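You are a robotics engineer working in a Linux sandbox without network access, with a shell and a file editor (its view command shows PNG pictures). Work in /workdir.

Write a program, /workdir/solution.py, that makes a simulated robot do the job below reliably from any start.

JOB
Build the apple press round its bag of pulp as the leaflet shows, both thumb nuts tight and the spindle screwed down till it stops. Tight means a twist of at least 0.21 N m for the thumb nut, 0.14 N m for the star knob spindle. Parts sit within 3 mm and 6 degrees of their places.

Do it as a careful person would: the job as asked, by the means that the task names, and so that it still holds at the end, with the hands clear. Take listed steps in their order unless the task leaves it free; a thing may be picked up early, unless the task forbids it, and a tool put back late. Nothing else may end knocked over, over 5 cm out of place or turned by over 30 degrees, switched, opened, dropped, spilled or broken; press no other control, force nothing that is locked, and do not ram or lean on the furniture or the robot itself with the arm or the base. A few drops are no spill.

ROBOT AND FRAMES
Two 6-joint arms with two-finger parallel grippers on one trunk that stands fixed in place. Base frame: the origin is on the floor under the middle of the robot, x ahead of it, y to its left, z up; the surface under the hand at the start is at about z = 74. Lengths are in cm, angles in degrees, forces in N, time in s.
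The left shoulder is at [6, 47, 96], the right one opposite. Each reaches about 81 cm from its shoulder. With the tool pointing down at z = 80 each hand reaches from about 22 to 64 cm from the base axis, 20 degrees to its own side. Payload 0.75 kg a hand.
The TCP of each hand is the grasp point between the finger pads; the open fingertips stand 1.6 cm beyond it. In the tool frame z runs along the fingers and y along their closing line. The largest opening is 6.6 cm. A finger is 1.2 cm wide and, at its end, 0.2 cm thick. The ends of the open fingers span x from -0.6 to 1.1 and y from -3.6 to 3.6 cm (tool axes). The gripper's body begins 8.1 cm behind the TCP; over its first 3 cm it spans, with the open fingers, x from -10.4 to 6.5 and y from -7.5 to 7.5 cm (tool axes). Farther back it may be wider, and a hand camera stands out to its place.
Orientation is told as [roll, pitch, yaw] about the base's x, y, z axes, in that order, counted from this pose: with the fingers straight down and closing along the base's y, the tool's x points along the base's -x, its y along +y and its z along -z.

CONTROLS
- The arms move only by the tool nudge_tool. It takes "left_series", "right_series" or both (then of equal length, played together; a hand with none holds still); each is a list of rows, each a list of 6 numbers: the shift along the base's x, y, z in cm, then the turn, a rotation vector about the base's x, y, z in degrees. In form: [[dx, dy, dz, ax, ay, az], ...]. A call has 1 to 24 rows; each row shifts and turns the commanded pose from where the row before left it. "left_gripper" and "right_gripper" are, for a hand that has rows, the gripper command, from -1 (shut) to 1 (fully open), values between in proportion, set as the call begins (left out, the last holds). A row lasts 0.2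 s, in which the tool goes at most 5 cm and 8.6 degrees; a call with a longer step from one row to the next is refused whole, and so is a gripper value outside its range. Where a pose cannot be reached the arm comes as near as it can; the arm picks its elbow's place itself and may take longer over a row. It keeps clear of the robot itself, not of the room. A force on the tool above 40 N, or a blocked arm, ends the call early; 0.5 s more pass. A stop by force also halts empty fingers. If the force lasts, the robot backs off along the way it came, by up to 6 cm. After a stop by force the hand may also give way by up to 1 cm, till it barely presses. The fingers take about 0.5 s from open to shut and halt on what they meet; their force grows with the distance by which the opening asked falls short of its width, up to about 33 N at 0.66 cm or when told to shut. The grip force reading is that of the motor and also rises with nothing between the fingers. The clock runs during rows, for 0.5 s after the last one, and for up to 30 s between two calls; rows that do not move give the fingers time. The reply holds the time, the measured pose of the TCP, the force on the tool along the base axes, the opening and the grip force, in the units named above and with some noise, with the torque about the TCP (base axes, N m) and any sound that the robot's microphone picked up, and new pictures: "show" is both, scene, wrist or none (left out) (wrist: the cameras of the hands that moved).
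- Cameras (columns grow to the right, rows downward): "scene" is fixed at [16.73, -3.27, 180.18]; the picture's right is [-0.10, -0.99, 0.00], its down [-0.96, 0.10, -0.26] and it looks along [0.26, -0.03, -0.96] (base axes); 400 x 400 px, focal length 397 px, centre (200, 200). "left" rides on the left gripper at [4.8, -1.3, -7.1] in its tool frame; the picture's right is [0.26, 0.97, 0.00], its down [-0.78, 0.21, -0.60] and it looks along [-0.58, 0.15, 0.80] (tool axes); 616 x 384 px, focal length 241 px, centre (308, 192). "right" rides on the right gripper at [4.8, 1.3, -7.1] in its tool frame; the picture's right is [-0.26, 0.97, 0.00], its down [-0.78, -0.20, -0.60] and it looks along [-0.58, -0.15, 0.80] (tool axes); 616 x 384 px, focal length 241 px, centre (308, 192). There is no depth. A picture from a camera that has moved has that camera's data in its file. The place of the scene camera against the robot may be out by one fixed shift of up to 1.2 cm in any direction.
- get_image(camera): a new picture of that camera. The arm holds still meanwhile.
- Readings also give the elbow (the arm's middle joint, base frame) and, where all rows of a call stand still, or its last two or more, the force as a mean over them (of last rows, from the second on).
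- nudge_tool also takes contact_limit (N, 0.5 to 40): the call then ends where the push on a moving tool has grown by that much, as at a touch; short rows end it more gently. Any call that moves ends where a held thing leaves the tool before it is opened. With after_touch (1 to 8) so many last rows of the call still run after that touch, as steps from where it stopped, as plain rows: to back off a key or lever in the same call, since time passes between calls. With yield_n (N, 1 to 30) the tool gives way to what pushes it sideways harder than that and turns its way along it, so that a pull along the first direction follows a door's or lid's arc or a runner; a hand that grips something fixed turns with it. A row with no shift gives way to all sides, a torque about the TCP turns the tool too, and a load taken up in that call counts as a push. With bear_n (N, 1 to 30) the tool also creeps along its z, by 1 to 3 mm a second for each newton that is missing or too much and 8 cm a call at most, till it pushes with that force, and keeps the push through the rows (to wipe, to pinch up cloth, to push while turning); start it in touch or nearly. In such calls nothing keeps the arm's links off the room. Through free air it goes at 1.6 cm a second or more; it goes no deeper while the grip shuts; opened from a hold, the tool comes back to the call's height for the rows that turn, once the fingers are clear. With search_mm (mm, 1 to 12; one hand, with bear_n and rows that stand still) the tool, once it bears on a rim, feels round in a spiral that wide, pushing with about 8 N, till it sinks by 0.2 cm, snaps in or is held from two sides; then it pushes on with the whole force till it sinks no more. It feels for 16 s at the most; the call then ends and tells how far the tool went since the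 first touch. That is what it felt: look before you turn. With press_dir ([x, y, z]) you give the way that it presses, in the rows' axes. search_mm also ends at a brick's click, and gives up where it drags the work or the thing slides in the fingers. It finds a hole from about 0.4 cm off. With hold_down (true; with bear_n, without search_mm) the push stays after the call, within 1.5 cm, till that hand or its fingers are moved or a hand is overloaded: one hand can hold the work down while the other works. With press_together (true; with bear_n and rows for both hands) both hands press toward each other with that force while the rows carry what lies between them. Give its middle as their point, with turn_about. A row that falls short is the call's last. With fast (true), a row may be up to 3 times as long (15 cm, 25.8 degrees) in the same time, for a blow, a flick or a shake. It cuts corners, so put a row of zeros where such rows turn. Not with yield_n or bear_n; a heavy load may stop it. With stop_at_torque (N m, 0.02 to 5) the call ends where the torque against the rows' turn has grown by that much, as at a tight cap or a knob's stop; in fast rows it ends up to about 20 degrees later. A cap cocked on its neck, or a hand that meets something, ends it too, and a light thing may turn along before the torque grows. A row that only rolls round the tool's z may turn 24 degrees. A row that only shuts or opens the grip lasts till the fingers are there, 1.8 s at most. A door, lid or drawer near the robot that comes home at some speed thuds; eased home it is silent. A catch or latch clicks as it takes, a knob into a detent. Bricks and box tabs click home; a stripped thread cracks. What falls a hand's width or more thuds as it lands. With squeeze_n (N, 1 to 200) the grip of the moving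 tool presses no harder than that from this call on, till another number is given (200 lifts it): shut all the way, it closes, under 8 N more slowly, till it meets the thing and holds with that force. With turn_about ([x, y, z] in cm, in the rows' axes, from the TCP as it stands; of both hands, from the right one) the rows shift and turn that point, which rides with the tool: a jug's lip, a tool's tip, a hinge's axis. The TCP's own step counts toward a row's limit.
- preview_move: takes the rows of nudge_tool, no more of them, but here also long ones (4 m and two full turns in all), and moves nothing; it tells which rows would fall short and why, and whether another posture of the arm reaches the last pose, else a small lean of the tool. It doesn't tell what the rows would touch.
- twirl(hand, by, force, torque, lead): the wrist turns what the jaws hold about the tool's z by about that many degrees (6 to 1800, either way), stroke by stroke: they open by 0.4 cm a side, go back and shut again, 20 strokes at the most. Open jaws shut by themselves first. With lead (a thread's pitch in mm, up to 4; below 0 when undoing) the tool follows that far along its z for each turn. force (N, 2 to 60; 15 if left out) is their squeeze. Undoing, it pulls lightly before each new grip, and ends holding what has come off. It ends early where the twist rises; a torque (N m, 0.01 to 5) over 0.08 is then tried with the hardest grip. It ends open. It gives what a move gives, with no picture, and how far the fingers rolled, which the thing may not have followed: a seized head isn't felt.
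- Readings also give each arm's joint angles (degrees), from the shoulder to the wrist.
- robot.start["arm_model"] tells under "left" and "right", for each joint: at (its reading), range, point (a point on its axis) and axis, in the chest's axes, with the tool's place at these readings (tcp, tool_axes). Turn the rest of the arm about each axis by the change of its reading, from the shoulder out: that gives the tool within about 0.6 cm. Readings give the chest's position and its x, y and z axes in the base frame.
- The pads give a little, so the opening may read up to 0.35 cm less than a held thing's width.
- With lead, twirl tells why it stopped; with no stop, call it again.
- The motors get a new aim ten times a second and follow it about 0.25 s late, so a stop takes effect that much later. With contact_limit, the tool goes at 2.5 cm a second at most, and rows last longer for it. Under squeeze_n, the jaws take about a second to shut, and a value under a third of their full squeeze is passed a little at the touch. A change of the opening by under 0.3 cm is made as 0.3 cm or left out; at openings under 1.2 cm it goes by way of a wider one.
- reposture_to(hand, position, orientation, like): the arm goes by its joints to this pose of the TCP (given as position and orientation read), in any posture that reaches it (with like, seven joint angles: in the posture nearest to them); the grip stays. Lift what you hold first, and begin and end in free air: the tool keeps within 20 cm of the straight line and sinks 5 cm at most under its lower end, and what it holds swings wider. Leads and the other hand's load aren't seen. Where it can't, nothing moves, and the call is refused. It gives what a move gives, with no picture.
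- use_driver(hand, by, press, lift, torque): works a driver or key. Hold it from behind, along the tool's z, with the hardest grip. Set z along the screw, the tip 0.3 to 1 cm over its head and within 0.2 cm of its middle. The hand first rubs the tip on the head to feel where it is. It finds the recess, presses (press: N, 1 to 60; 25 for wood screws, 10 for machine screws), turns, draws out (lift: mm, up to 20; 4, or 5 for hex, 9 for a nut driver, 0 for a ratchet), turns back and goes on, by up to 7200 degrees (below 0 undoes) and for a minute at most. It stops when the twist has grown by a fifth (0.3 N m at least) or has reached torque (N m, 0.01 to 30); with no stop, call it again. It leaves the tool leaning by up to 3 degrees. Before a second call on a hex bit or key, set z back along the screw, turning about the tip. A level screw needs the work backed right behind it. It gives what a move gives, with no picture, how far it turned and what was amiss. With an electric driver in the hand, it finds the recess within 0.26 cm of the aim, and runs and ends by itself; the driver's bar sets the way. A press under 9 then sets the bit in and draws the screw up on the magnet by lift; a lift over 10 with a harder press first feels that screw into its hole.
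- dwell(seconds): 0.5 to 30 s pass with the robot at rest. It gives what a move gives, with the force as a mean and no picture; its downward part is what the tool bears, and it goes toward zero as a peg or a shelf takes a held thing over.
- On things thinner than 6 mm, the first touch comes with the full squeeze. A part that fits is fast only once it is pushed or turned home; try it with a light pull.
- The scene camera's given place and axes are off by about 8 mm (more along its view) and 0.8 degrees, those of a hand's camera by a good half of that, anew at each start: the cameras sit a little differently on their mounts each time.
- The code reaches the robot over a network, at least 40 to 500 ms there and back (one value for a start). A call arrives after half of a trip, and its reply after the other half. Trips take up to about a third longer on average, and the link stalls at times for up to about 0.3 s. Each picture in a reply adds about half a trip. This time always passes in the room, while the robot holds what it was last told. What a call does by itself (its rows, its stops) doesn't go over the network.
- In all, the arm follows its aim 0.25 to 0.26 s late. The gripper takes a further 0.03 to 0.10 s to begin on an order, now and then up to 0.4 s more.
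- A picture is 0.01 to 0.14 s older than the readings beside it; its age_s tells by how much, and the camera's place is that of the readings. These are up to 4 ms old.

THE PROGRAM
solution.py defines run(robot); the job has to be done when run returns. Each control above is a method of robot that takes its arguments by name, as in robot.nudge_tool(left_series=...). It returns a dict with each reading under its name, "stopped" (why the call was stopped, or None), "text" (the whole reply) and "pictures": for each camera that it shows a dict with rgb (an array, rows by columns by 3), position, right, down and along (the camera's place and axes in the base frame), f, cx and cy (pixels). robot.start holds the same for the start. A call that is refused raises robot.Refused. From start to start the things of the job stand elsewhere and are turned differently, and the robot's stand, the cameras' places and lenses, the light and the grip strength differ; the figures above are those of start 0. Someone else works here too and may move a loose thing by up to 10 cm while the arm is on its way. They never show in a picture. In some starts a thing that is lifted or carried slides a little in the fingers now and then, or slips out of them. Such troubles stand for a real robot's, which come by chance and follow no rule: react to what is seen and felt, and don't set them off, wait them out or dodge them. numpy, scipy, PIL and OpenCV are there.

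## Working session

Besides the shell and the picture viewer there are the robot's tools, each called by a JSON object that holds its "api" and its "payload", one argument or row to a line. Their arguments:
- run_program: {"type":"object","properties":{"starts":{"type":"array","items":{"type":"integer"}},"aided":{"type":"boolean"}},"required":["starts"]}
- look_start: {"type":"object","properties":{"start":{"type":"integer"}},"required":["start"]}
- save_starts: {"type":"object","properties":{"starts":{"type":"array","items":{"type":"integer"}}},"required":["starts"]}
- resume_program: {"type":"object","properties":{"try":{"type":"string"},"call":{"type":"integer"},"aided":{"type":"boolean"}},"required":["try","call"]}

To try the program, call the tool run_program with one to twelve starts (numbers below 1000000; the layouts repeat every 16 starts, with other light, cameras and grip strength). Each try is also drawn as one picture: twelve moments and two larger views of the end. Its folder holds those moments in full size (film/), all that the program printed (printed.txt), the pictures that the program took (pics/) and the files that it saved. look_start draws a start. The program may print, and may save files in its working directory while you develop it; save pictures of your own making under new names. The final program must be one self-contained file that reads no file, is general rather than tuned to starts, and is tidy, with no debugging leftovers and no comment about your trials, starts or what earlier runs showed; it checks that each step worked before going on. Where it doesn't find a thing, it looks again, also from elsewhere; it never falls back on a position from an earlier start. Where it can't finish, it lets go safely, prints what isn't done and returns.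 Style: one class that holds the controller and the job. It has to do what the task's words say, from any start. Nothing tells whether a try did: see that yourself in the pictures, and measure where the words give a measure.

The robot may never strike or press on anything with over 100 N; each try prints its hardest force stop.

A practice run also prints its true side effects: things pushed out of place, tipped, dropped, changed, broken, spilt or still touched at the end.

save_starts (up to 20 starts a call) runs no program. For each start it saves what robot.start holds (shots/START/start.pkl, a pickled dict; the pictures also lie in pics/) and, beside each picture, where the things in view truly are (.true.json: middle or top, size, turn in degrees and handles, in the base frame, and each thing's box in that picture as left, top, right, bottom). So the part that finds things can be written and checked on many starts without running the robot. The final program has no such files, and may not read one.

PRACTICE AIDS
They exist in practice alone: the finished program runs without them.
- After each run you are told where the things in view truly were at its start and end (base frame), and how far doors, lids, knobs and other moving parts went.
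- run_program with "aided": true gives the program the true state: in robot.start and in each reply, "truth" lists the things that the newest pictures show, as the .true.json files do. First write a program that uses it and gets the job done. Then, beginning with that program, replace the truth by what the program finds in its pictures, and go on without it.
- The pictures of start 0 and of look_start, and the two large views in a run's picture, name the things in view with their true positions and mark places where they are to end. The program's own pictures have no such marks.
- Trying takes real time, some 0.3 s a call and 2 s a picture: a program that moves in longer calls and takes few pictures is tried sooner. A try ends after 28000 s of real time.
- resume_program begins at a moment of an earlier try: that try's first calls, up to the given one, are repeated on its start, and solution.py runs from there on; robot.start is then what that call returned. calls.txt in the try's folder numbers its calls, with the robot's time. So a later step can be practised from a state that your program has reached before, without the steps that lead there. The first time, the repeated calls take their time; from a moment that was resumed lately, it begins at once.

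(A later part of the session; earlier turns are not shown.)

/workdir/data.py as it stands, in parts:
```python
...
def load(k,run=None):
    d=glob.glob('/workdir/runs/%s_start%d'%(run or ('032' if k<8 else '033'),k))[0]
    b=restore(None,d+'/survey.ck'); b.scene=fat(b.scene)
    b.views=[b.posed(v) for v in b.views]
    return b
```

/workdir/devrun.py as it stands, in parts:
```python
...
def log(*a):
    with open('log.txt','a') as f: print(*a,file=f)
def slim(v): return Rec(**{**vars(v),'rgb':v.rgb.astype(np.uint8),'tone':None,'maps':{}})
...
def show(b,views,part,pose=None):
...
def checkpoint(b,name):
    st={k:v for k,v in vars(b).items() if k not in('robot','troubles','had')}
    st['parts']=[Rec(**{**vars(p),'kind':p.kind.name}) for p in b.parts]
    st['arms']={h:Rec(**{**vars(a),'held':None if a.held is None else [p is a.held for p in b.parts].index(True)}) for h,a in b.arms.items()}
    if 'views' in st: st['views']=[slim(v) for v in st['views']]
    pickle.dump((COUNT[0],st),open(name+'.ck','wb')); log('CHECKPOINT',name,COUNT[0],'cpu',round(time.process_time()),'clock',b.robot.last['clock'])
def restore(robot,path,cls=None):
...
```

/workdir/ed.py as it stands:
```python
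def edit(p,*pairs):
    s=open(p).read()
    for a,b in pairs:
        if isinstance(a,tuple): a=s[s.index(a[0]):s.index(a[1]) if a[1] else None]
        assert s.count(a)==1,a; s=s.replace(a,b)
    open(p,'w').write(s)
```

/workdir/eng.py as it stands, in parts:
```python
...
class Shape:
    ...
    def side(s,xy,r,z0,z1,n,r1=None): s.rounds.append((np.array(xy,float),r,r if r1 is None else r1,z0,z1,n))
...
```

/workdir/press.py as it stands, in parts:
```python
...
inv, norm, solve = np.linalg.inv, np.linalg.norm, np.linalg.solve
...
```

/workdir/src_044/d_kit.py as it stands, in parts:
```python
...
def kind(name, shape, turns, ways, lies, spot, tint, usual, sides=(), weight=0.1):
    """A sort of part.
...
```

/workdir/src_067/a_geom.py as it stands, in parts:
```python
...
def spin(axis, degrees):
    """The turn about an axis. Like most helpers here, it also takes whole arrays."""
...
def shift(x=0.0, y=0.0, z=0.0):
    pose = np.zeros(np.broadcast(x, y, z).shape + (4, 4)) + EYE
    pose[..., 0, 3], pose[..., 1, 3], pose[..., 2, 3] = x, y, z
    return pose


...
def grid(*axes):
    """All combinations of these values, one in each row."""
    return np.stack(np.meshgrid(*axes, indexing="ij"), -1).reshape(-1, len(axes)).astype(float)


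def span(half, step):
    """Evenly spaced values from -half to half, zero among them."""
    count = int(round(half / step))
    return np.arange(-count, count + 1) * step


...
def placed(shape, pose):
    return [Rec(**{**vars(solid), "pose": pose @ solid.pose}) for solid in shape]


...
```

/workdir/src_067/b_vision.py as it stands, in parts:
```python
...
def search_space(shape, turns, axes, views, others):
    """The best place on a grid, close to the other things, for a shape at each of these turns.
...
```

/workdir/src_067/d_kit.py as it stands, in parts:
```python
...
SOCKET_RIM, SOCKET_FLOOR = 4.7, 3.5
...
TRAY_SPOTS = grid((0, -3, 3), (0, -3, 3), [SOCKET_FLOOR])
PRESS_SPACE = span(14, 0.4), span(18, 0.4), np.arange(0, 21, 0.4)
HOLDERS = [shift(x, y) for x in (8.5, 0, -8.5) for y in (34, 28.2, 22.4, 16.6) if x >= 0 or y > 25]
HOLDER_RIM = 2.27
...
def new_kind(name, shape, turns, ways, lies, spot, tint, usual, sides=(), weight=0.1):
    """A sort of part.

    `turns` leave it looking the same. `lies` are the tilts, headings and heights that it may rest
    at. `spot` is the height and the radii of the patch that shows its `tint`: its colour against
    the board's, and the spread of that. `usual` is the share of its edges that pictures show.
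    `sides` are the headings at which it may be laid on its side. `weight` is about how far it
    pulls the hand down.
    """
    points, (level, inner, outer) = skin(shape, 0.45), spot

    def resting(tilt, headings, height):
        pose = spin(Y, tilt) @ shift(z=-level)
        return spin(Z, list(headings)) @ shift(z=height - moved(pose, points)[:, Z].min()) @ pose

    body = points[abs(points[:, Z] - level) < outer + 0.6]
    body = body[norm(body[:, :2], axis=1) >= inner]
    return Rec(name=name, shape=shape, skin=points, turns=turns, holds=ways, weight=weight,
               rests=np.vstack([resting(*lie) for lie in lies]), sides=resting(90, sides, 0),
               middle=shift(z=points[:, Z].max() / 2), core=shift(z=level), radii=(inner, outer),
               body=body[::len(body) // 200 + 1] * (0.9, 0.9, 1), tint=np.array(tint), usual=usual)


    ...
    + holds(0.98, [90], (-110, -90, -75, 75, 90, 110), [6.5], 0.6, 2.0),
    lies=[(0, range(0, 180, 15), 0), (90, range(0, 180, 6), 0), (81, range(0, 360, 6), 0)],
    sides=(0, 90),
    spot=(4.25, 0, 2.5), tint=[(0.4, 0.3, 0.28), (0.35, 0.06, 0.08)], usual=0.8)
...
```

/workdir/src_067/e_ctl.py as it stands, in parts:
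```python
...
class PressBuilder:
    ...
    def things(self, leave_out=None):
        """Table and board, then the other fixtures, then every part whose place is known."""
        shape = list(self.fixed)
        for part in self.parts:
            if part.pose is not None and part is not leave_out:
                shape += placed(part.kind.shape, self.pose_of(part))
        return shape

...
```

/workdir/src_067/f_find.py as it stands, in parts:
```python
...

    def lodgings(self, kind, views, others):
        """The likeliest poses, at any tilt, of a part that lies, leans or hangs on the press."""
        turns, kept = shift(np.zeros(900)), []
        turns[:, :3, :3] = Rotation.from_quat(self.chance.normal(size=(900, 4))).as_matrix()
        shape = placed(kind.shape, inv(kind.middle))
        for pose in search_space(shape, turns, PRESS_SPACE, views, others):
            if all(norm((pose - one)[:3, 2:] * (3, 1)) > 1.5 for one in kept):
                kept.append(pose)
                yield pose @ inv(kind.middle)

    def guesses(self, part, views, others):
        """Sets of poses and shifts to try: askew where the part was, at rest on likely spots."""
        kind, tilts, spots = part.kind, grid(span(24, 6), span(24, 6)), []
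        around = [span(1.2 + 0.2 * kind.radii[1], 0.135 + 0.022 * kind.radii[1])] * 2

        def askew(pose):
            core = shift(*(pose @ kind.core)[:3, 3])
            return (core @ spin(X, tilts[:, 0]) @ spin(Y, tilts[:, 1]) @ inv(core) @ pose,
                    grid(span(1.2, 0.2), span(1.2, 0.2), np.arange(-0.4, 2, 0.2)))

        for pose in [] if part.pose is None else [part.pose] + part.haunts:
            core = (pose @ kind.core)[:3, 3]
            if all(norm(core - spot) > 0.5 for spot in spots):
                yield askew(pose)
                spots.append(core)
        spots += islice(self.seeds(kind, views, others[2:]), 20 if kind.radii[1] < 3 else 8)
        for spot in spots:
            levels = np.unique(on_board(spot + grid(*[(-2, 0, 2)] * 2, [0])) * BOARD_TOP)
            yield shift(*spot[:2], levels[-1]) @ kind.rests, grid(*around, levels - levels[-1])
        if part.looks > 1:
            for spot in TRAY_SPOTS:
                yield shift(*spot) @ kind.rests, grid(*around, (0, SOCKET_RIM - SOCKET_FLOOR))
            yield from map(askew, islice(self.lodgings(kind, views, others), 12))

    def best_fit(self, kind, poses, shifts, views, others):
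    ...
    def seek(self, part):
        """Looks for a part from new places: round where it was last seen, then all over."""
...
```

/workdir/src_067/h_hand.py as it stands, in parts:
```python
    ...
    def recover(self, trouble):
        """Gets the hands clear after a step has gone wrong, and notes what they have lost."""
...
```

```bash
cd /workdir; python - <<'E'
import glob,re,collections
C=collections.Counter(); n=0
for d in sorted(glob.glob('runs/0[3-6]*_start*')):
    try: L=open(d+'/log.txt').read().split('\n')
    except: continue
    if not any(l.startswith('STEP 0') for l in L): continue
    n+=1; part=None
    for i,l in enumerate(L):
        if l.startswith('MOVE'): part=l.split()[1]; mv=l
        if l.startswith('TROUBLE') and ('left the tool' in l or 'slipped out' in l):
            C[part]+=1
            t=[x for x in L[i:i+60] if 'TRUE' in x][:1]
            print(d[5:],part,mv.split('drop')[1][5:],'|',t[0].split('minus')[0][13:] + t[0].split(']')[-1][:4] if t else '')
print(n,C)
E
```

```text
035_start2 nut  [-16.2  21.6   0.8]->[ 0.  -9.8 17.6] | 
035_start6 bag  [ -6.9 -38.1   1. ]->[0.  0.  3.5] | 
036_start17 bag  [-11.1 -36.    0.9]->[0.  0.  3.5] | 
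036_start17 spindle  [  7.2 -34.8   3. ]->[ 0.   0.  14.8] | 
036_start25 hoop  [ -9.5 -21.5   0.8]->[ 0.   0.  10.6] | 
040_start36 stave  [ 8.4 28.3  0.9]->[ 3.1 -4.3  3.5] | 
045_start56 nut  [-15.5  41.8  -0.1]->[ 0.   9.8 17.6] | 
045_start60 hoop  [ -9.4 -21.5   0.8]->[ 0.   0.  10.6] | 
047_start57 bag  [ -9.4 -33.9   0.9]->[0.  0.  3.5] | ree 2 [ -9.4 -33.7   4.9]  0
047_start68 hoop  [-14.1 -22.8   0.9]->[ 0.   0.  10.6] | free 2 [-17.  -27.4   1.8]  0
047_start68 plate  [  2.7 -19.    0.9]->[0.  0.  9.2] |  free 2 [  0.3 -20.    2.8]  0
054_start79 spindle  [  5.3 -32.3   3.3]->[ 0.   0.  14.8] | 
054_start89 sleeve  [ 4.6 15.9  1. ]->[-14.    5.    0.8] | e free 2 [ 1.6 19.6  2.5]  62 
056_start101 bag  [-10.3 -44.    0.1]->[0.  0.  3.5] | ree 2 [-12.1 -43.6   4. ]  0 y
056_start108 bag  [ -6.4 -43.2   0. ]->[0.  0.  3.5] | ree 2 [ -8.2 -43.7   4. ]  0 y
063_start123 stave  [ 8.5 16.6  0.8]->[-5.   1.6  3.5] |  free 1 [5.  1.6 7.7]  0 y
063_start123 plate  [  2.5 -19.    0.9]->[0.  0.  9.2] |  free 2 [ -5.  -22.6   2.8]  0 y
063_start127 hoop  [-15.4 -26.    0.9]->[ 0.   0.  10.6] | free 1 [-1.8 -7.9  7.9]  55 
063_start129 hoop  [ -9.5 -21.5   0.9]->[ 0.   0.  10.6] | free 2 [ -8.9 -21.6   1.8]  0 y
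066_start133 sleeve  [-13.   13.2   0.9]->[ 0.  -9.8 11.7] | e free 2 [-16.1  11.9   1.7]  90 
066_start136 nut  [-15.5  41.6   0. ]->[ 0.   9.8 17.6] | 
067_start142 bag  [  4.2 -30.1   5.1]->[0.  0.  3.5] | ree 2 [ -3.1 -26.5   4.9]  0 y
067_start143 spindle  [  2.9 -29.8   1.4]->[ 0.   0.  14.8] | 
067_start146 hoop  [ -9.6 -21.5   0.9]->[ 0.   0.  10.6] | free 2 [ -9.4 -21.8   1.8]  0 y
067_start146 bag  [ -4.9 -12.5   1.9]->[0.  0.  3.5] | ree 2 [ -5.  -14.9   5.5]  12 
116 Counter({'bag': 7, 'hoop': 6, 'nut': 3, 'spindle': 3, 'stave': 2, 'plate': 2, 'sleeve': 2})
```

```bash
cd /workdir; for d in runs/067_*; do echo "== $d"; grep -A400 "^DROP" $d/log.txt | grep "^DROP\|^identify\|^TROUBLE\|^STEP" | grep -v "let fall" | awk '/^DROP/{on=1} /^STEP/{on=0} on' | cut -c1-125 | awk '{k=$1 $2 $3 $4; if(k==last){c++; if(c<2)print} else {c=0; print}; last=k}' | head -24; done
```

```text
== runs/067_start140
DROP sleeve [-7.6  9.1 15.3] call 986
identify sleeve True False w 0.90 s 0.71 c 0.67 122 2 [-10.04  13.62   1.72] [-0.94  0.35  0.  ]
identify sleeve True True w 0.93 s 0.74 c 0.66 262 4 [-10.02  13.64   1.73] [-0.94  0.35  0.01]
DROP sleeve [-12.6  -2.9  11.8] call 1058
identify sleeve True True w 0.91 s 0.73 c 0.62 142 2 [-12.6   -2.96   2.67] [-0.01  0.04  1.  ]
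DROP nut [-0.  10.2 23.6] call 1179
identify nut True True w 0.94 s 0.70 c 0.76 131 2 [ 3.1  17.81  1.71] [0.01 0.01 1.  ]
DROP nut [-7.5  9.9 15.7] call 1478
identify nut True False w 0.87 s 0.67 c 0.64 111 2 [-12.47   9.32   1.73] [-0.01  0.03 -1.  ]
identify nut True True w 0.89 s 0.69 c 0.66 267 4 [-12.49   9.32   1.75] [ 0.02  0.09 -1.  ]
DROP spindle [-2.7 -7.  23.4] call 1785
identify spindle True True w 0.95 s 0.58 c 0.70 155 2 [ -3.83 -14.88   2.28] [-0.91  0.3   0.28]
== runs/067_start141
DROP stave [-6.1  3.1 15. ] call 104
identify stave True False w 0.81 s 0.82 c 0.00 23 1 [10.12 32.39  1.34] [ 0.71  0.71 -0.  ]
identify stave False False w 0.70 s 0.52 c 0.62 104 2 [ 9.79 33.15  5.27] [ 0.42 -0.09  0.9 ]
identify stave False False w 0.70 s 0.52 c 0.62 104 2 [ 9.79 33.15  5.27] [ 0.42 -0.09  0.9 ]
== runs/067_start142
DROP stave [-2.3  7.2 17.3] call 469
identify stave True False w 1.00 s 0.81 c 0.66 54 1 [13.57 34.55  1.01] [-0.35 -0.91  0.2 ]
identify stave True False w 0.83 s 0.71 c 0.44 147 2 [3.06 4.67 7.7 ] [-0.01 -0.03  1.  ]
identify stave True True w 0.93 s 0.74 c 0.65 399 5 [-2.37  7.24  8.73] [-0.  0. -1.]
DROP stave [-5.8  2.2 11.1] call 669
identify stave True False w 0.79 s 0.54 c 0.85 106 1 [13.89 17.34  1.95] [-0.29 -0.94  0.16]
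identify stave True True w 1.00 s 0.79 c 0.74 268 3 [-11.65   2.27   3.19] [-0.89 -0.12 -0.44]
DROP bag [  6.2 -31.6  21.1] call 1058
identify bag True True w 0.96 s 0.62 c 0.64 113 2 [  1.15 -27.47   5.03] [-0.76  0.65 -0.  ]
TROUBLE the right arm stopped short: stopped in row 9 (right hand): the held thing left the tool; the commanded pose is now t
identify bag True True w 1.04 s 0.63 c 0.81 179 2 [ -3.16 -26.5    4.93] [ 0. -0.  1.]
DROP plate [ -7.3 -10.3  16.2] call 1151
identify plate True True w 0.99 s 0.73 c 0.66 248 2 [ -8.68 -10.96   3.62] [-0.21 -0.06  0.97]
DROP nut [-1.  16.8 16.7] call 1389
identify nut True False w 0.81 s 0.62 c 0.60 143 2 [-5.41 13.62  2.26] [0.68 0.74 0.03]
identify nut True True w 0.94 s 0.72 c 0.70 306 4 [-5.38 13.58  2.3 ] [ 0.62  0.79 -0.02]
DROP nut [-11.1   3.1  12.5] call 1611
identify nut True True w 1.00 s 0.75 c 0.81 158 2 [-10.99   3.2    1.72] [-0.1  -0.03  0.99]
DROP spindle [ 0.   0.1 21.9] call 1816
identify spindle True True w 0.98 s 0.64 c 0.55 193 2 [ 0.09  0.11 18.57] [-0.01 -0.01  1.  ]
== runs/067_start143
DROP sleeve [ 3.9 14.6 16.9] call 858
identify sleeve True True w 1.06 s 0.83 c 0.78 142 2 [ 4.31 14.42  2.66] [-0.01  0.01  1.  ]
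DROP spindle [  3.5 -10.9  22.5] call 1460
identify spindle True False w 0.91 s 0.68 c 0.16 68 1 [-0.29 -0.47 18.36] [ 0.   -0.16  0.99]
identify spindle True True w 1.03 s 0.65 c 0.69 270 4 [  4.36 -26.54   2.37] [0.39 0.88 0.27]
TROUBLE the right arm stopped short: stopped in row 8 (right hand): the held thing left the tool; the commanded pose is now t
identify spindle True True w 0.95 s 0.61 c 0.59 186 2 [  6.68 -25.35   2.48] [0.78 0.56 0.26]
== runs/067_start144
DROP stave [ 0.8 16.6 19. ] call 100
identify stave True False w 0.82 s 0.66 c 0.54 106 2 [ 0.72 16.83  4.92] [0.04 0.06 1.  ]
identify stave True False w 0.80 s 0.62 c 0.61 147 3 [ 9.65 29.38  5.12] [0.01 0.02 1.  ]
identify stave False False w 0.66 s 0.70 c 0.00 24 1 [-4.4  -0.13  2.01] [-0.85  0.52  0.07]
identify stave False False w 0.70 s 0.60 c 0.36 234 4 [ 15.23 -13.13   0.27] [-0.  1.  0.]
== runs/067_start145
DROP stave [-2.6 21.8 17.2] call 243
identify stave True False w 0.96 s 0.75 c 0.74 48 1 [11.71 37.51  1.95] [-0.57 -0.81  0.15]
identify stave True True w 0.94 s 0.86 c 0.32 95 2 [4.01 3.78 7.81] [-0. -0.  1.]
TROUBLE the fingers have missed the stave [3.65, 6.59]
identify stave True True w 0.96 s 0.84 c 0.43 140 2 [4.14 3.86 7.74] [-0. -0.  1.]
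TROUBLE the stave isn't where it was [1.61, 6.59]
TROUBLE the stave isn't where it was [3.12, 6.59]
identify stave True False w 1.04 s 0.84 c 0.70 69 1 [ 2.74 15.29  5.21] [0.08 0.07 0.99]
identify stave True True w 0.92 s 0.90 c 0.09 81 2 [ 3.34 39.07  0.3 ] [-1.    0.08 -0.02]
TROUBLE neither hand can take the stave to its place [6.59, 6.59]
identify stave True False w 0.95 s 0.77 c 0.63 60 2 [4.81 2.13 8.01] [0.11 0.04 0.99]
identify stave True True w 0.89 s 0.66 c 0.81 132 4 [4.5  0.82 8.9 ] [-0.02 -0.05  1.  ]
TROUBLE the stave isn't where it was [3.59, 6.59]
identify stave True False w 0.87 s 0.73 c 0.51 67 1 [-17.24  12.27   1.12] [ 0.34 -0.92  0.17]
identify stave True False w 0.88 s 0.71 c 0.60 144 4 [ 4.42 -0.58  7.8 ] [0.05 0.03 1.  ]
identify stave False False w 0.76 s 0.52 c 0.84 281 3 [13.89 34.17  2.03] [-0.31 -0.93  0.18]
identify stave False False w 0.76 s 0.66 c 0.38 362 5 [3.21 3.37 7.69] [ 0.01 -0.08 -1.  ]
identify stave True False w 0.78 s 0.62 c 0.58 391 5 [ 3.02 -4.78  7.77] [0.   0.01 1.  ]
identify stave False False w 0.73 s 0.62 c 0.39 156 5 [-0.18 40.11  0.08] [ 1.   -0.02 -0.02]
identify stave False False w 0.75 s 0.58 c 0.58 434 5 [ 3.03 -4.74  7.76] [0.   0.03 1.  ]
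== runs/067_start146
DROP stave [-5.9  2.2 10.9] call 636
identify stave True True w 0.96 s 0.85 c 0.42 114 2 [-18.24  -5.53   1.18] [0.69 0.71 0.16]
DROP bag [ -2.2 -13.4  24.6] call 877
identify bag True False w 0.89 s 0.53 c 0.77 169 2 [ -4.97 -13.38   5.65] [-0.   -0.21  0.98]
identify bag True True w 1.04 s 0.65 c 0.77 346 4 [ -4.94 -13.61   5.78] [-0.   -0.28  0.96]
TROUBLE the right arm stopped short: stopped in row 5 (right hand): the held thing left the tool; the commanded pose is now t
identify bag True True w 1.13 s 0.70 c 0.82 149 2 [ -5.   -14.91   5.55] [ 0.   -0.2   0.98]
DROP plate [ -6.3 -14.2  13.2] call 979
identify plate True True w 1.10 s 0.86 c 0.58 209 2 [ -6.36 -14.47   3.52] [-0.07 -0.17  0.98]
DROP sleeve [ 7.  17.5 15.8] call 1052
identify sleeve True True w 0.99 s 0.77 c 0.76 126 2 [ 4.6  17.23  1.71] [ 0.99  0.14 -0.02]
DROP nut [ 6.5 27.6 10.8] call 1215
identify nut True True w 0.91 s 0.74 c 0.55 144 2 [ 2.93 26.59  1.7 ] [-0.02 -0.03 -1.  ]
DROP spindle [  3.9 -35.6  17.6] call 1756
identify spindle True True w 0.92 s 0.56 c 0.70 98 2 [ 21.29 -42.68   1.6 ] [-0.62  0.74  0.26]
== runs/067_start147
DROP plate [-1.6 -3.5 21.4] call 799
identify plate False False w 0.76 s 0.52 c 0.66 76 1 [13.65  0.43  2.6 ] [0.05 0.   1.  ]
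identify plate False False w 0.71 s 0.53 c 0.43 85 2 [ 23.38 -20.13   1.88] [0.04 0.05 1.  ]
identify plate True True w 0.98 s 0.74 c 0.60 396 5 [-1.53 -3.46 11.79] [ 0.  0. -1.]
TROUBLE neither hand can take the plate to its place [6.58, 6.6]
identify plate True True w 1.01 s 0.76 c 0.63 161 2 [-1.54 -3.43 11.81] [ 0.01 -0.   -1.  ]
TROUBLE neither hand can take the plate to its place [6.58, 6.6]
identify plate True True w 1.05 s 0.79 c 0.62 148 2 [-1.53 -3.45 11.8 ] [ 0. -0. -1.]
TROUBLE neither hand can take the plate to its place [6.58, 6.6]
identify plate True True w 1.00 s 0.75 c 0.61 158 2 [-1.56 -3.47 11.79] [ 0.01  0.   -1.  ]
TROUBLE neither hand can take the plate to its place [6.58, 6.6]
identify plate True True w 1.04 s 0.79 c 0.61 159 2 [-1.52 -3.47 11.79] [ 0.01 -0.   -1.  ]
TROUBLE neither hand can take the plate to its place [6.58, 6.6]
identify plate True True w 1.03 s 0.78 c 0.62 146 2 [-1.54 -3.47 11.8 ] [ 0. -0. -1.]
TROUBLE neither hand can take the plate to its place [6.58, 6.6]
identify plate True True w 0.98 s 0.74 c 0.60 160 2 [-1.54 -3.48 11.8 ] [ 0.01  0.   -1.  ]
TROUBLE neither hand can take the plate to its place [6.58, 6.6]
identify plate True True w 1.00 s 0.76 c 0.61 160 2 [-1.52 -3.49 11.79] [ 0.01  0.   -1.  ]
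TROUBLE neither hand can take the plate to its place [6.58, 6.6]
identify plate True True w 0.91 s 0.70 c 0.49 154 2 [-1.53 -3.32 11.86] [-0. -0. -1.]
TROUBLE neither hand can take the plate to its place [6.58, 6.6]
identify plate True True w 1.02 s 0.78 c 0.62 159 2 [-1.51 -3.44 11.8 ] [ 0.01  0.   -1.  ]
TROUBLE neither hand can take the plate to its place [6.58, 6.6]
identify plate True True w 1.04 s 0.77 c 0.68 115 2 [-1.36 -3.55 11.76] [-0.   -0.01 -1.  ]
== runs/067_start148
DROP stave [ 0.9 17.7 23.7] call 244
identify stave True True w 1.12 s 0.89 c 0.81 200 2 [ 5.83 20.65  2.33] [0.82 0.53 0.2 ]
DROP plate [-7.3 -7.8 18. ] call 956
identify plate True False w 0.80 s 0.78 c 0.01 46 1 [ 0.11  1.13 12.57] [ 0.   -0.09  1.  ]
identify plate False False w 0.70 s 0.64 c 0.03 77 3 [-1.2   0.63 10.72] [-0.02 -0.24  0.97]
identify plate False False w 0.76 s 0.67 c 0.13 128 5 [ 0.49 -0.02 10.7 ] [ 0.06 -0.13  0.99]
== runs/067_start149
DROP stave [-0.6 21.4 16. ] call 373
identify stave True False w 0.82 s 0.72 c 0.39 24 1 [13.48 35.2   1.08] [-0.41 -0.88  0.21]
identify stave True False w 0.88 s 0.76 c 0.42 118 3 [3.13 3.86 7.68] [ 0.   -0.03  1.  ]
identify stave True True w 0.94 s 0.75 c 0.68 227 5 [3.05 4.69 7.87] [ 0.02 -0.2   0.98]
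TROUBLE neither hand can take the stave to its place [6.59, 6.58]
identify stave True False w 1.03 s 0.92 c 0.42 74 1 [-6.21 17.46  1.9 ] [ 0.12 -0.97  0.2 ]
identify stave True True w 0.97 s 0.77 c 0.71 83 2 [ 3.11 -3.54  7.85] [0. 0. 1.]
TROUBLE neither hand can take the stave to its place [6.59, 6.58]
identify stave True False w 0.86 s 0.66 c 0.67 44 1 [ -7.6  -36.79   1.97] [-0.21  0.97  0.15]
identify stave False False w 0.72 s 0.69 c 0.13 242 4 [ 4.23 -3.91  7.68] [-0.01  0.    1.  ]
identify stave True True w 0.88 s 0.71 c 0.61 90 2 [-9.86 24.37  1.91] [-0.17 -0.97  0.17]
TROUBLE the stave isn't where it was [6.59, 3.47]
identify stave True True w 1.01 s 0.77 c 0.84 218 2 [-8.34 21.02  1.55] [0.84 0.55 0.01]
TROUBLE the fingers have missed the stave [3.47, 6.58]
identify stave True False w 0.82 s 0.81 c 0.06 41 1 [-1.31 39.87  0.11] [-0.99  0.1  -0.03]
identify stave True False w 1.04 s 0.86 c 0.65 37 1 [ 3.25 -0.77  5.25] [-0.01  1.    0.04]
identify stave True True w 0.98 s 0.76 c 0.76 94 3 [ 2.71 -2.48  7.81] [-0.01 -0.05  1.  ]
TROUBLE neither hand can take the stave to its place [6.58, 6.58]
identify stave True False w 0.85 s 0.76 c 0.32 126 2 [ 3.38 -1.62  7.66] [0.   0.01 1.  ]
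identify stave True False w 0.85 s 0.71 c 0.51 136 3 [ 4.24 -1.95  7.7 ] [-0.01 -0.    1.  ]
identify stave True True w 0.88 s 0.78 c 0.37 149 5 [15.2  33.92  0.28] [-0.01  1.    0.01]
TROUBLE neither hand can take the stave to its place [6.58, 6.58]
identify stave False False w 0.61 s 0.55 c 0.23 139 2 [15.14 33.7   0.28] [-0.01  1.    0.01]
identify stave True False w 0.81 s 0.82 c 0.00 65 1 [ 10.54 -10.19   2.04] [ 0.24 -0.96 -0.17]
```

```bash
cd /workdir; export OMP_NUM_THREADS=1 OPENBLAS_NUM_THREADS=1; python - <<'E'
from ed import edit
edit('src/d_kit.py',
('''PRESS_SPACE = span(14, 0.4), span(18, 0.4), np.arange(0, 21, 0.4)
''',''),
('''    def resting(tilt, headings, height):
        pose = spin(Y, tilt) @ shift(z=-level)
''','''    def resting(tilt, headings, height, roll=0):
        pose = spin(Y, tilt) @ spin(Z, roll) @ shift(z=-level)
'''),
('''`lies` are the tilts, headings and heights that it may rest
    at. `spot` is the height and the radii of the patch that shows its `tint`: its colour against
    the board's, and the spread of that. `usual` is the share of its edges that pictures show.
    `sides` are the headings at which it may be laid on its side. `weight` is about how far it
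    pulls the hand down.
''','''`lies` are the tilts, headings, heights and rolls that it
    may rest at. `spot` is the height and the radii of the patch that shows its `tint`: its colour
    against the board's, and the spread of that. `usual` is the share of its edges that pictures
    show. `sides` are the headings at which it may be laid on its side. `weight` is about how far
    it pulls the hand down.
'''),
('''    lies=[(0, range(0, 180, 15), 0), (90, range(0, 180, 6), 0), (81, range(0, 360, 6), 0)],
''','''    lies=[(0, range(0, 180, 15), 0), (90, range(0, 180, 6), 0), (90, range(0, 180, 6), 0, 90),
          (81, range(0, 360, 6), 0)],
'''))
edit('src/f_find.py',(('    def lodgings(','    def guesses('),'''    def lodgings(self, kind, spot, views, others):
        """The likeliest poses round a spot for a part that lies, leans or hangs on other things."""
        turns, kept = shift(np.zeros(900)), []
        turns[:, :3, :3] = Rotation.from_quat(self.chance.normal(size=(900, 4))).as_matrix()
        space = spot[X] + span(15, 0.4), spot[Y] + span(15, 0.4), np.arange(0, 21, 0.4)
        for pose in search_space(placed(kind.shape, inv(kind.middle)), turns, space, views, others):
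            if all(norm((pose - one)[:3, 2:] * (3, 1)) > 1.5 for one in kept):
                kept.append(pose)
                yield pose @ inv(kind.middle)

'''),
('''        if part.looks > 1:
            for spot in TRAY_SPOTS:
                yield shift(*spot) @ kind.rests, grid(*around, (0, SOCKET_RIM - SOCKET_FLOOR))
            yield from map(askew, islice(self.lodgings(kind, views, others), 12))
''','''        if part.looks > 1 and part.haunts:
            last_seen = (part.haunts[0] @ kind.middle)[:3, 3]
            yield from map(askew, islice(self.lodgings(kind, last_seen, views, others), 12))
            for spot in TRAY_SPOTS:
                yield shift(*spot) @ kind.rests, grid(*around, (0, SOCKET_RIM - SOCKET_FLOOR))
'''))
E
./build.sh; ls runs/067_start14[14589]/drop*; cat >> faulty.py <<'E'
class Collector(PressBuilder):
    def identify(s,part,views):
        pickle.dump(([slim(v) for v in views],[p is part for p in s.parts].index(True)),open('views.pkl','wb'))
        if len(views)==2: checkpoint(s,'lost')
        part.sure=False
        if len(views)>=10: raise LookupError('enough')
def resumed(robot,ck,centre,cls=None):
    b=restore(robot,ck,cls); CENTRE.append(np.array(centre,float)); b.troubles=(RuntimeError,ValueError,robot.Refused); return b
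E
cat > solution.py <<'E'
import sys; sys.path.insert(0,'/workdir')
from faulty import *
import glob
@guard
def run(robot):
    j=np.array(robot.start['left_joint angles']+robot.start['right_joint angles']); best=None
    for ck in glob.glob('/workdir/runs/067_*/drop*.ck'):
        st=pickle.load(open(ck,'rb'))[1]; k=np.concatenate([np.insert(st['arms'][h].joints,2,0) for h in('left','right')])
        if best is None or norm(k-j)<best[0]: best=norm(k-j),ck
    n=int(best[1].split('start')[1][:3])%16; log(best)
    off={1:(0,10),6:(0,10),2:(5,0),5:(5,0),12:(5,0),13:(5,0),4:(5,5),10:(5,5),11:(5,5),14:(5,5),9:(-5,-5)}.get(n,(0,0))
    b=resumed(robot,best[1],[48+off[0],-8+off[1],74],Collector)
    part=[a.held for a in b.arms.values() if a.held is not None][0]
    b.recover('drop')
    b.seek(part)
E
```

```text
undefined set() unused set()
unknown attrs set() 2099 lines
runs/067_start141/drop106.ck
runs/067_start144/drop102.ck
runs/067_start145/drop245.ck
runs/067_start148/drop246.ck
runs/067_start148/drop958.ck
runs/067_start149/drop375.ck
```

```bash
cd /workdir; ls; cat solution.py; cat faulty.py; wc -l src/*.py
```

```text
__pycache__
ba.py
build.sh
cal2.pkl
cal3.pkl
cal5.pkl
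cal5.py
cal6.py
cand0.pkl
cand1.pkl
close.pkl
crop.py
data.py
dev.py
dev_solution.py
devrun.py
dist.py
ed.py
eng.py
exp1.py
exp2.py
faulty.py
final.py
final_055.py
kin.py
lf
lg
mem.txt
mont.py
o1.txt
o2.txt
old
pics
plot.py
press.py
press_old.py
rr.py
runs
shapefit.py
shots
show.py
sil.npy
solution.py
src
src_035
src_040
src_044
src_045
src_047
src_053
src_055
src_057
src_063
src_066
src_067
src_hover
st.py
start0
sv.py
t1.py
t10.py
t11.py
t12.py
t13.py
t14.py
t15.py
t16.py
t17.py
t18.py
t19.py
t2.py
t20.py
t21.py
t22.py
t23.py
t24.py
t25.py
t26.py
t27.py
t28.py
t29.py
t3.py
t30.py
t31.py
t32.py
t33.py
t34.py
t35.py
t36.py
t37.py
t38.py
t39.py
t4.py
t40.py
t41.py
t42.py
t43.py
t44.py
t45.py
t46.py
t47.py
t48.py
t49.py
t5.py
t50.py
t51.py
t52.py
t53.py
t54.py
t55.py
t56.py
t57.py
t58.py
t59.py
t6.py
t60.py
t61.py
t62.py
t63.py
t64.py
t65.py
t66.py
t67.py
t68.py
t69.py
t7.py
t8.py
t9.py
v
v0.pkl
viz.py
w0.pkl
w1.pkl
import sys; sys.path.insert(0,'/workdir')
from faulty import *
import glob
@guard
def run(robot):
    j=np.array(robot.start['left_joint angles']+robot.start['right_joint angles']); best=None
    for ck in glob.glob('/workdir/runs/067_*/drop*.ck'):
        st=pickle.load(open(ck,'rb'))[1]; k=np.concatenate([np.insert(st['arms'][h].joints,2,0) for h in('left','right')])
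        if best is None or norm(k-j)<best[0]: best=norm(k-j),ck
    n=int(best[1].split('start')[1][:3])%16; log(best)
    off={1:(0,10),6:(0,10),2:(5,0),5:(5,0),12:(5,0),13:(5,0),4:(5,5),10:(5,5),11:(5,5),14:(5,5),9:(-5,-5)}.get(n,(0,0))
    b=resumed(robot,best[1],[48+off[0],-8+off[1],74],Collector)
    part=[a.held for a in b.arms.values() if a.held is not None][0]
    b.recover('drop')
    b.seek(part)
from devrun import *
class Faulty(PressBuilder):
    """Practice only: lets parts fall on their way, to exercise the recovery."""
    def setup(s,odds):
        s.rng=np.random.default_rng(int(abs(s.arms['left'].joints.sum()+s.arms['right'].joints.sum())*1e4)); s.pending=None; s.had=[]; s.odds=odds; return s
    def deliver(s,plan):
        part=s.arms[plan.hand].held
        if norm(plan.goal[:2,3])<11 and not any(p is part for p in s.had):
            s.had.append(part)
            if s.rng.random()<s.odds.get(part.kind.name,0): s.pending=plan.hand
        super().deliver(plan)
    def run_through(s,hand,stops):
        arm=s.arms[hand]
        if getattr(s,'pending',None)==hand and arm.held is not None and len(stops):
            s.pending=None; pts=np.array([arm.joints]+list(stops))
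            L=np.r_[0,np.cumsum(norm(np.diff(s.tool(hand,pts)[:,:3,3],axis=0),axis=1))]; at=L[-1]*s.rng.uniform(0.35,1)
            k=np.searchsorted(L,at); point=pts[k-1]+(pts[k]-pts[k-1])*(at-L[k-1])/(L[k]-L[k-1])
            super().run_through(hand,list(pts[1:k])+[point])
            log('DROP',arm.held.kind.name,(s.pose_of(arm.held)@arm.held.kind.middle)[:3,3].round(1),'call',COUNT[0])
            held=arm.held; had=s.had; s.had=[]
            s.set_opening(hand,min(arm.width+1.5,OPEN)); s.set_opening(hand,0)
            if arm.width<EMPTY: checkpoint(s,'drop%d'%COUNT[0])
            s.had=had
            raise RuntimeError('let fall for practice')
        super().run_through(hand,stops)
class Collector(PressBuilder):
    def identify(s,part,views):
        pickle.dump(([slim(v) for v in views],[p is part for p in s.parts].index(True)),open('views.pkl','wb'))
        if len(views)==2: checkpoint(s,'lost')
        part.sure=False
        if len(views)>=10: raise LookupError('enough')
def resumed(robot,ck,centre,cls=None):
    b=restore(robot,ck,cls); CENTRE.append(np.array(centre,float)); b.troubles=(RuntimeError,ValueError,robot.Refused); return b
   296 src/a_geom.py
   192 src/b_vision.py
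   105 src/c_arm.py
   187 src/d_kit.py
   459 src/e_ctl.py
   213 src/f_find.py
   168 src/g_fine.py
   255 src/h_hand.py
   105 src/i_screw.py
   160 src/j_job.py
  2140 total
```

```bash
cd /workdir; cat src/f_find.py
```

```text
    # -- finding the parts

    def lay_out(self, view, things):
        """Adds to a view the colours just over the table, of the ground there and of the light."""
        eye = view.pose[:3, 3]
        hits = CELLS + (CELLS - eye) * (PROBE / (eye[Z] - CELLS[:, Z:]))
        view.seen = (norm(CELLS - eye, axis=1) < 48) & (hits[:, X] > TABLE[0])
        view.seen[view.seen] = in_sight(view, hits[view.seen], things)
        view.colour = tint_at(view, CELLS.reshape(*CELL_GRID, 3)).reshape(-1, 3)
        view.ground = WOOD * ~on_board(hits)[:, None]
        light = view.colour - view.ground
        usual = np.median(light[view.seen], 0) if view.seen.any() else 0
        levels = ((light - usual) * 100 * view.seen[:, None] + 128).clip(0, 255).astype(np.uint8)
        levels = cv2.medianBlur(levels.reshape(*CELL_GRID, 3), 45).reshape(-1, 3)
        view.light = usual - 1.28 + levels / 100

    def seeds(self, kind, views, others):
        """The free places on the table whose colour is most like that of this sort of part."""
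        looks = sum(view.seen for view in views)
        votes = sum(view.seen * likeness(kind, view.colour - view.light, view.ground)
                    for view in views)
        radius = norm(grid(span(12, CELL), span(12, CELL)), axis=1).reshape(61, 61)
        patch = ((radius >= kind.radii[0]) & (radius <= kind.radii[1])).astype(float)

        def over_patch(values):
            return cv2.filter2D((values / (looks + 0.3)).reshape(CELL_GRID), -1,
                                patch / patch.sum(), borderType=cv2.BORDER_CONSTANT).ravel()

        free = distance(others, CELLS, 1) > 0.7
        score = free * over_patch(votes) / (0.3 + 0.7 * over_patch(looks))
        least = max(0.4 * score.max(), 0.1 * min(1, 3 / kind.radii[1]))
        while score.max() > least:
            best = score.argmax()
            score[norm(CELLS - CELLS[best], axis=1) < 2.4] = 0
            yield CELLS[best] - (0, 0, PROBE)

    def lodgings(self, kind, spot, views, others):
        """The likeliest poses round a spot for a part that lies, leans or hangs on other things."""
        turns, kept = shift(np.zeros(900)), []
        turns[:, :3, :3] = Rotation.from_quat(self.chance.normal(size=(900, 4))).as_matrix()
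        space = spot[X] + span(15, 0.4), spot[Y] + span(15, 0.4), np.arange(0, 21, 0.4)
        for pose in search_space(placed(kind.shape, inv(kind.middle)), turns, space, views, others):
            if all(norm((pose - one)[:3, 2:] * (3, 1)) > 1.5 for one in kept):
                kept.append(pose)
                yield pose @ inv(kind.middle)

    def guesses(self, part, views, others):
        """Sets of poses and shifts to try: askew where the part was, at rest on likely spots."""
        kind, tilts, spots = part.kind, grid(span(24, 6), span(24, 6)), []
        around = [span(1.2 + 0.2 * kind.radii[1], 0.135 + 0.022 * kind.radii[1])] * 2

        def askew(pose):
            core = shift(*(pose @ kind.core)[:3, 3])
            return (core @ spin(X, tilts[:, 0]) @ spin(Y, tilts[:, 1]) @ inv(core) @ pose,
                    grid(span(1.2, 0.2), span(1.2, 0.2), np.arange(-0.4, 2, 0.2)))

        for pose in [] if part.pose is None else [part.pose] + part.haunts:
            core = (pose @ kind.core)[:3, 3]
            if all(norm(core - spot) > 0.5 for spot in spots):
                yield askew(pose)
                spots.append(core)
        spots += islice(self.seeds(kind, views, others[2:]), 20 if kind.radii[1] < 3 else 8)
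        for spot in spots:
            levels = np.unique(on_board(spot + grid(*[(-2, 0, 2)] * 2, [0])) * BOARD_TOP)
            yield shift(*spot[:2], levels[-1]) @ kind.rests, grid(*around, levels - levels[-1])
        if part.looks > 1 and part.haunts:
            last_seen = (part.haunts[0] @ kind.middle)[:3, 3]
            yield from map(askew, islice(self.lodgings(kind, last_seen, views, others), 12))
            for spot in TRAY_SPOTS:
                yield shift(*spot) @ kind.rests, grid(*around, (0, SOCKET_RIM - SOCKET_FLOOR))

    def best_fit(self, kind, poses, shifts, views, others):
        """The best fit of a sort of part that starts from any of these poses and shifts.

        Its worth grows with the edges and the colour that agree, and falls if it would float in
        the air or stick in something.
        """
        core = (poses @ kind.core)[:, :3, 3].mean(0)
        core[Z] = moved(poses[len(poses) // 2], kind.skin)[:, Z].min() + shifts[:, Z].mean() + PROBE
        half = np.clip(0.6 * kind.radii[1], 1, 4)
        points = core + grid(*[(-half, 0, half)] * 2, (0, 2))
        uses = [in_sight(view, points, others).mean() / norm(view.pose[:3, 3] - core)
                for view in views]
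        views = [views[k] for k in np.argsort(uses)[:-6:-1] if uses[k] > 0]
        fits, cell = [], norm(CELLS - core, axis=1).argmin()
        for start in search(kind.shape, poses, shifts, views, others, 1, 3 + len(poses) // 12, 60):
            fit = align(placed(kind.shape, start), start @ kind.core, views, others,
                        [0.3] * 3 + [6] * 3)
            fit.pose, fit.views = fit.change @ start, views
            fit.well_seen = len(views) > 1 and fit.count > 80
            body = moved(fit.pose, kind.body)
            tints = [tint_at(view, body[None])[0, in_sight(view, body, others)] - view.light[cell]
                     for view in views]
            ground = WOOD * ~on_board(body.mean(0))
            colour = likeness(kind, np.vstack([np.zeros(3), *tints]), ground).mean()
            fit.colour = colour  #dbg
            surface = moved(fit.pose, kind.skin)
            gap = distance(others, surface, 1.5).min()
            buried = (distance(others[:2], (fit.pose @ kind.core)[None, :3, 3], 1)[0] < 0
                      or np.median(distance(others[len(self.fixed):], surface, 1)) < 0.15)
            unrest = max(gap - 0.3, -gap - 0.8, 2 * buried)
            fit.worth = 0.79 * fit.share / kind.usual + 0.3 * (colour - unrest)
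            fits.append(fit)
        return max(fits, key=lambda fit: fit.worth)

    def grounded(self, kind, fit):
        """The fitted pose, drawn toward the cameras till the part doesn't stick in the table."""
        sunk = max(-distance(self.fixed[:2], moved(fit.pose, kind.skin), 1).min(), 0)
        ray = unit(sum(unit((view.pose - fit.pose)[:3, 3]) for view in fit.views))
        return shift(*ray * sunk / max(ray[Z], 0.3)) @ fit.pose

    def identify(self, part, views):
        """Seeks a part in these views, and notes its pose and whether that is beyond doubt."""
        kind, others, fits = part.kind, self.things(part), []
        for view in views:
            self.lay_out(view, others[2:])
        for poses, shifts in self.guesses(part, views, others):
            fits.append(self.best_fit(kind, poses, shifts, views, others))
            if fits[-1].well_seen and fits[-1].worth > 0.92:
                break
        best = max((fit for fit in fits if fit.count > 35 and fit.worth > 0.78),
                   key=lambda fit: fit.worth + 0.1 * fit.well_seen, default=None)
        part.sure = False
        if best:
            part.pose = self.grounded(kind, best)
            part.sure = best.well_seen and best.worth > 0.92 - 0.015 * part.looks
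        best = best or max(fits, key=lambda fit: fit.worth, default=None)  #dbg
        if best: log("identify", kind.name, best.worth > 0.78, part.sure, "w %.2f s %.2f c %.2f" % (best.worth, best.share, best.colour), best.count, len(best.views), (best.pose @ kind.middle)[:3, 3], best.pose[:3, 2])  #dbg
        if best: show(self, best.views[:2], part, best.pose)  #dbg

    def viewpoints(self, spots, need):
        """Postures of the empty hands that look at some of these spots, chosen by their need."""
        for hand, arm in self.arms.items():
            for target in self.chance.choice(spots, 4, p=need ** 2 / (need ** 2).sum()):
                tools = self.sight_poses(hand, target, span(80, 20), range(-30, 60, 12), (19, 27))
                for tool, joints in zip(tools, self.joints_for(hand, tools)):
                    if arm.held is None and slack(joints) > 4 and tool[Z, 3] > 11:
                        eye = (tool @ arm.mount)[:3, 3]
                        seen = angle_between(spots - eye, tool[:3, :3] @ SIGHT) < 32
                        yield Rec(hand=hand, joints=joints, eye=eye, seen=seen)

    def next_view(self, part, spots, need, earlier):
        """A picture from a new place, which shows as many as may be of the spots that need it."""
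        things, obstacles = self.things(part), self.things()
        eyes = np.array([view.pose[:3, 3] for view in earlier] + [(0, 0, 1e3)])

        def gain(eye, seen):
            novelty = 1 - np.exp(-(norm(eyes - eye, axis=1).min() / 13) ** 2)
            return novelty * seen * np.minimum(1, (20 / norm(spots - eye, axis=1)) ** 2)

        def best_first(offers):
            return sorted(offers, key=lambda offer: -gain(offer.eye, offer.seen) @ need)

        def roomy(offer):
            return self.clearance(offer.hand, offer.joints, obstacles, OPEN, cap=3.5)[0] > 3

        offers = list(islice(filter(roomy, best_first(self.viewpoints(spots, need))), 50))
        for offer in offers:
            offer.seen[offer.seen] = ~hidden(things, offer.eye, spots[offer.seen])
        for offer in best_first(offers):
            if self.make_way(offer.hand, offer.joints):
                self.travel(offer.hand, offer.joints)
                self.set_opening(offer.hand, OPEN)
                view = self.look(offer.hand)[0]
                need *= 1 - 0.7 * gain(offer.eye, in_sight(view, spots, things))
                return view
        raise RuntimeError("there is no place left to look from")

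    def seek(self, part):
        """Looks for a part from new places: round where it was last seen, then all over."""
        spots, views = CELLS.reshape(*CELL_GRID, 3)[::4, ::4].reshape(-1, 3), []
        need, known = np.full(len(spots), 0.004), None
        part.haunts = ([] if part.pose is None else [part.pose]) + part.haunts[-2:]
        for looks in range(1, 9):
            if part.pose is not known:
                known = part.pose
                away = norm(spots[:, :2] - (known @ part.kind.middle)[:2, 3], axis=1)
                need += np.exp(-(away / 3) ** 2) + 0.15 * np.exp(-(away / 11) ** 2)
            for _ in range(2):
                views.append(self.next_view(part, spots, need, views))
            part.looks = looks
            self.identify(part, views)
            if part.sure:
                return
        raise LookupError(f"the {part.kind.name} is nowhere to be seen")

    def find_leaflet(self, views):
        """Adds the leaflet's easel to the things to keep clear of; if unsure, with ample room."""
        edges, others = [wires(zip(LEAFLET, LEAFLET[1:] + LEAFLET[:1]), 1.0)], self.things()
        points = grid([20, 33], [-18, 18], [3, 22])
        views = sorted(views, key=lambda view: -in_sight(view, points, others).sum())[:8]
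        starts = search(edges, shift(21) @ spin(Z, span(30, 1.5)),
                        grid(span(6, 0.3), span(18, 0.4), [0]), views, others, 2, 3, 60)
        fits = [align(placed(edges, start), start, views, others, [1, 1, 0.1, 0.3, 0.3, 2],
                      (5, 4, 3, 2, 1, 1)) for start in starts]
        fit, start = max(zip(fits, starts), key=lambda pair: pair[0].share)
        log("leaflet", six_of(fit.change @ start), round(fit.share, 2))  #dbg
        pose, half = (fit.change @ start, 21.3) if fit.share > 0.5 else (shift(BOARD[1] + 1.5), 36)
        easel = slab(0, (-0.5, 19, -half, half), 27, (14, 16, -half, half), step=0)
        self.fixed += placed([easel], pose)

    def take_stock(self, views):
        """Finds the leaflet and the parts in the pictures of the whole table."""
        self.find_leaflet(views)
        for stave in self.parts:
            near = sorted(views, key=lambda view: norm((view.pose - stave.pose)[:3, 3]))[:8]
            fit = self.match(stave, near, stave.pose, [0.1, 0.1, 0.02, 1, 1, 1])
            stave.sure = fit.share > 0.7 * STAVE.usual
            log("stave", round(fit.share, 2), fit.count)  #dbg
        for kind in BEAM, PLATE, BAG, HOOP, SPINDLE, SLEEVE, SLEEVE, NUT, NUT:
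            self.parts.append(new_part(kind))
            self.identify(self.parts[-1], views)
```

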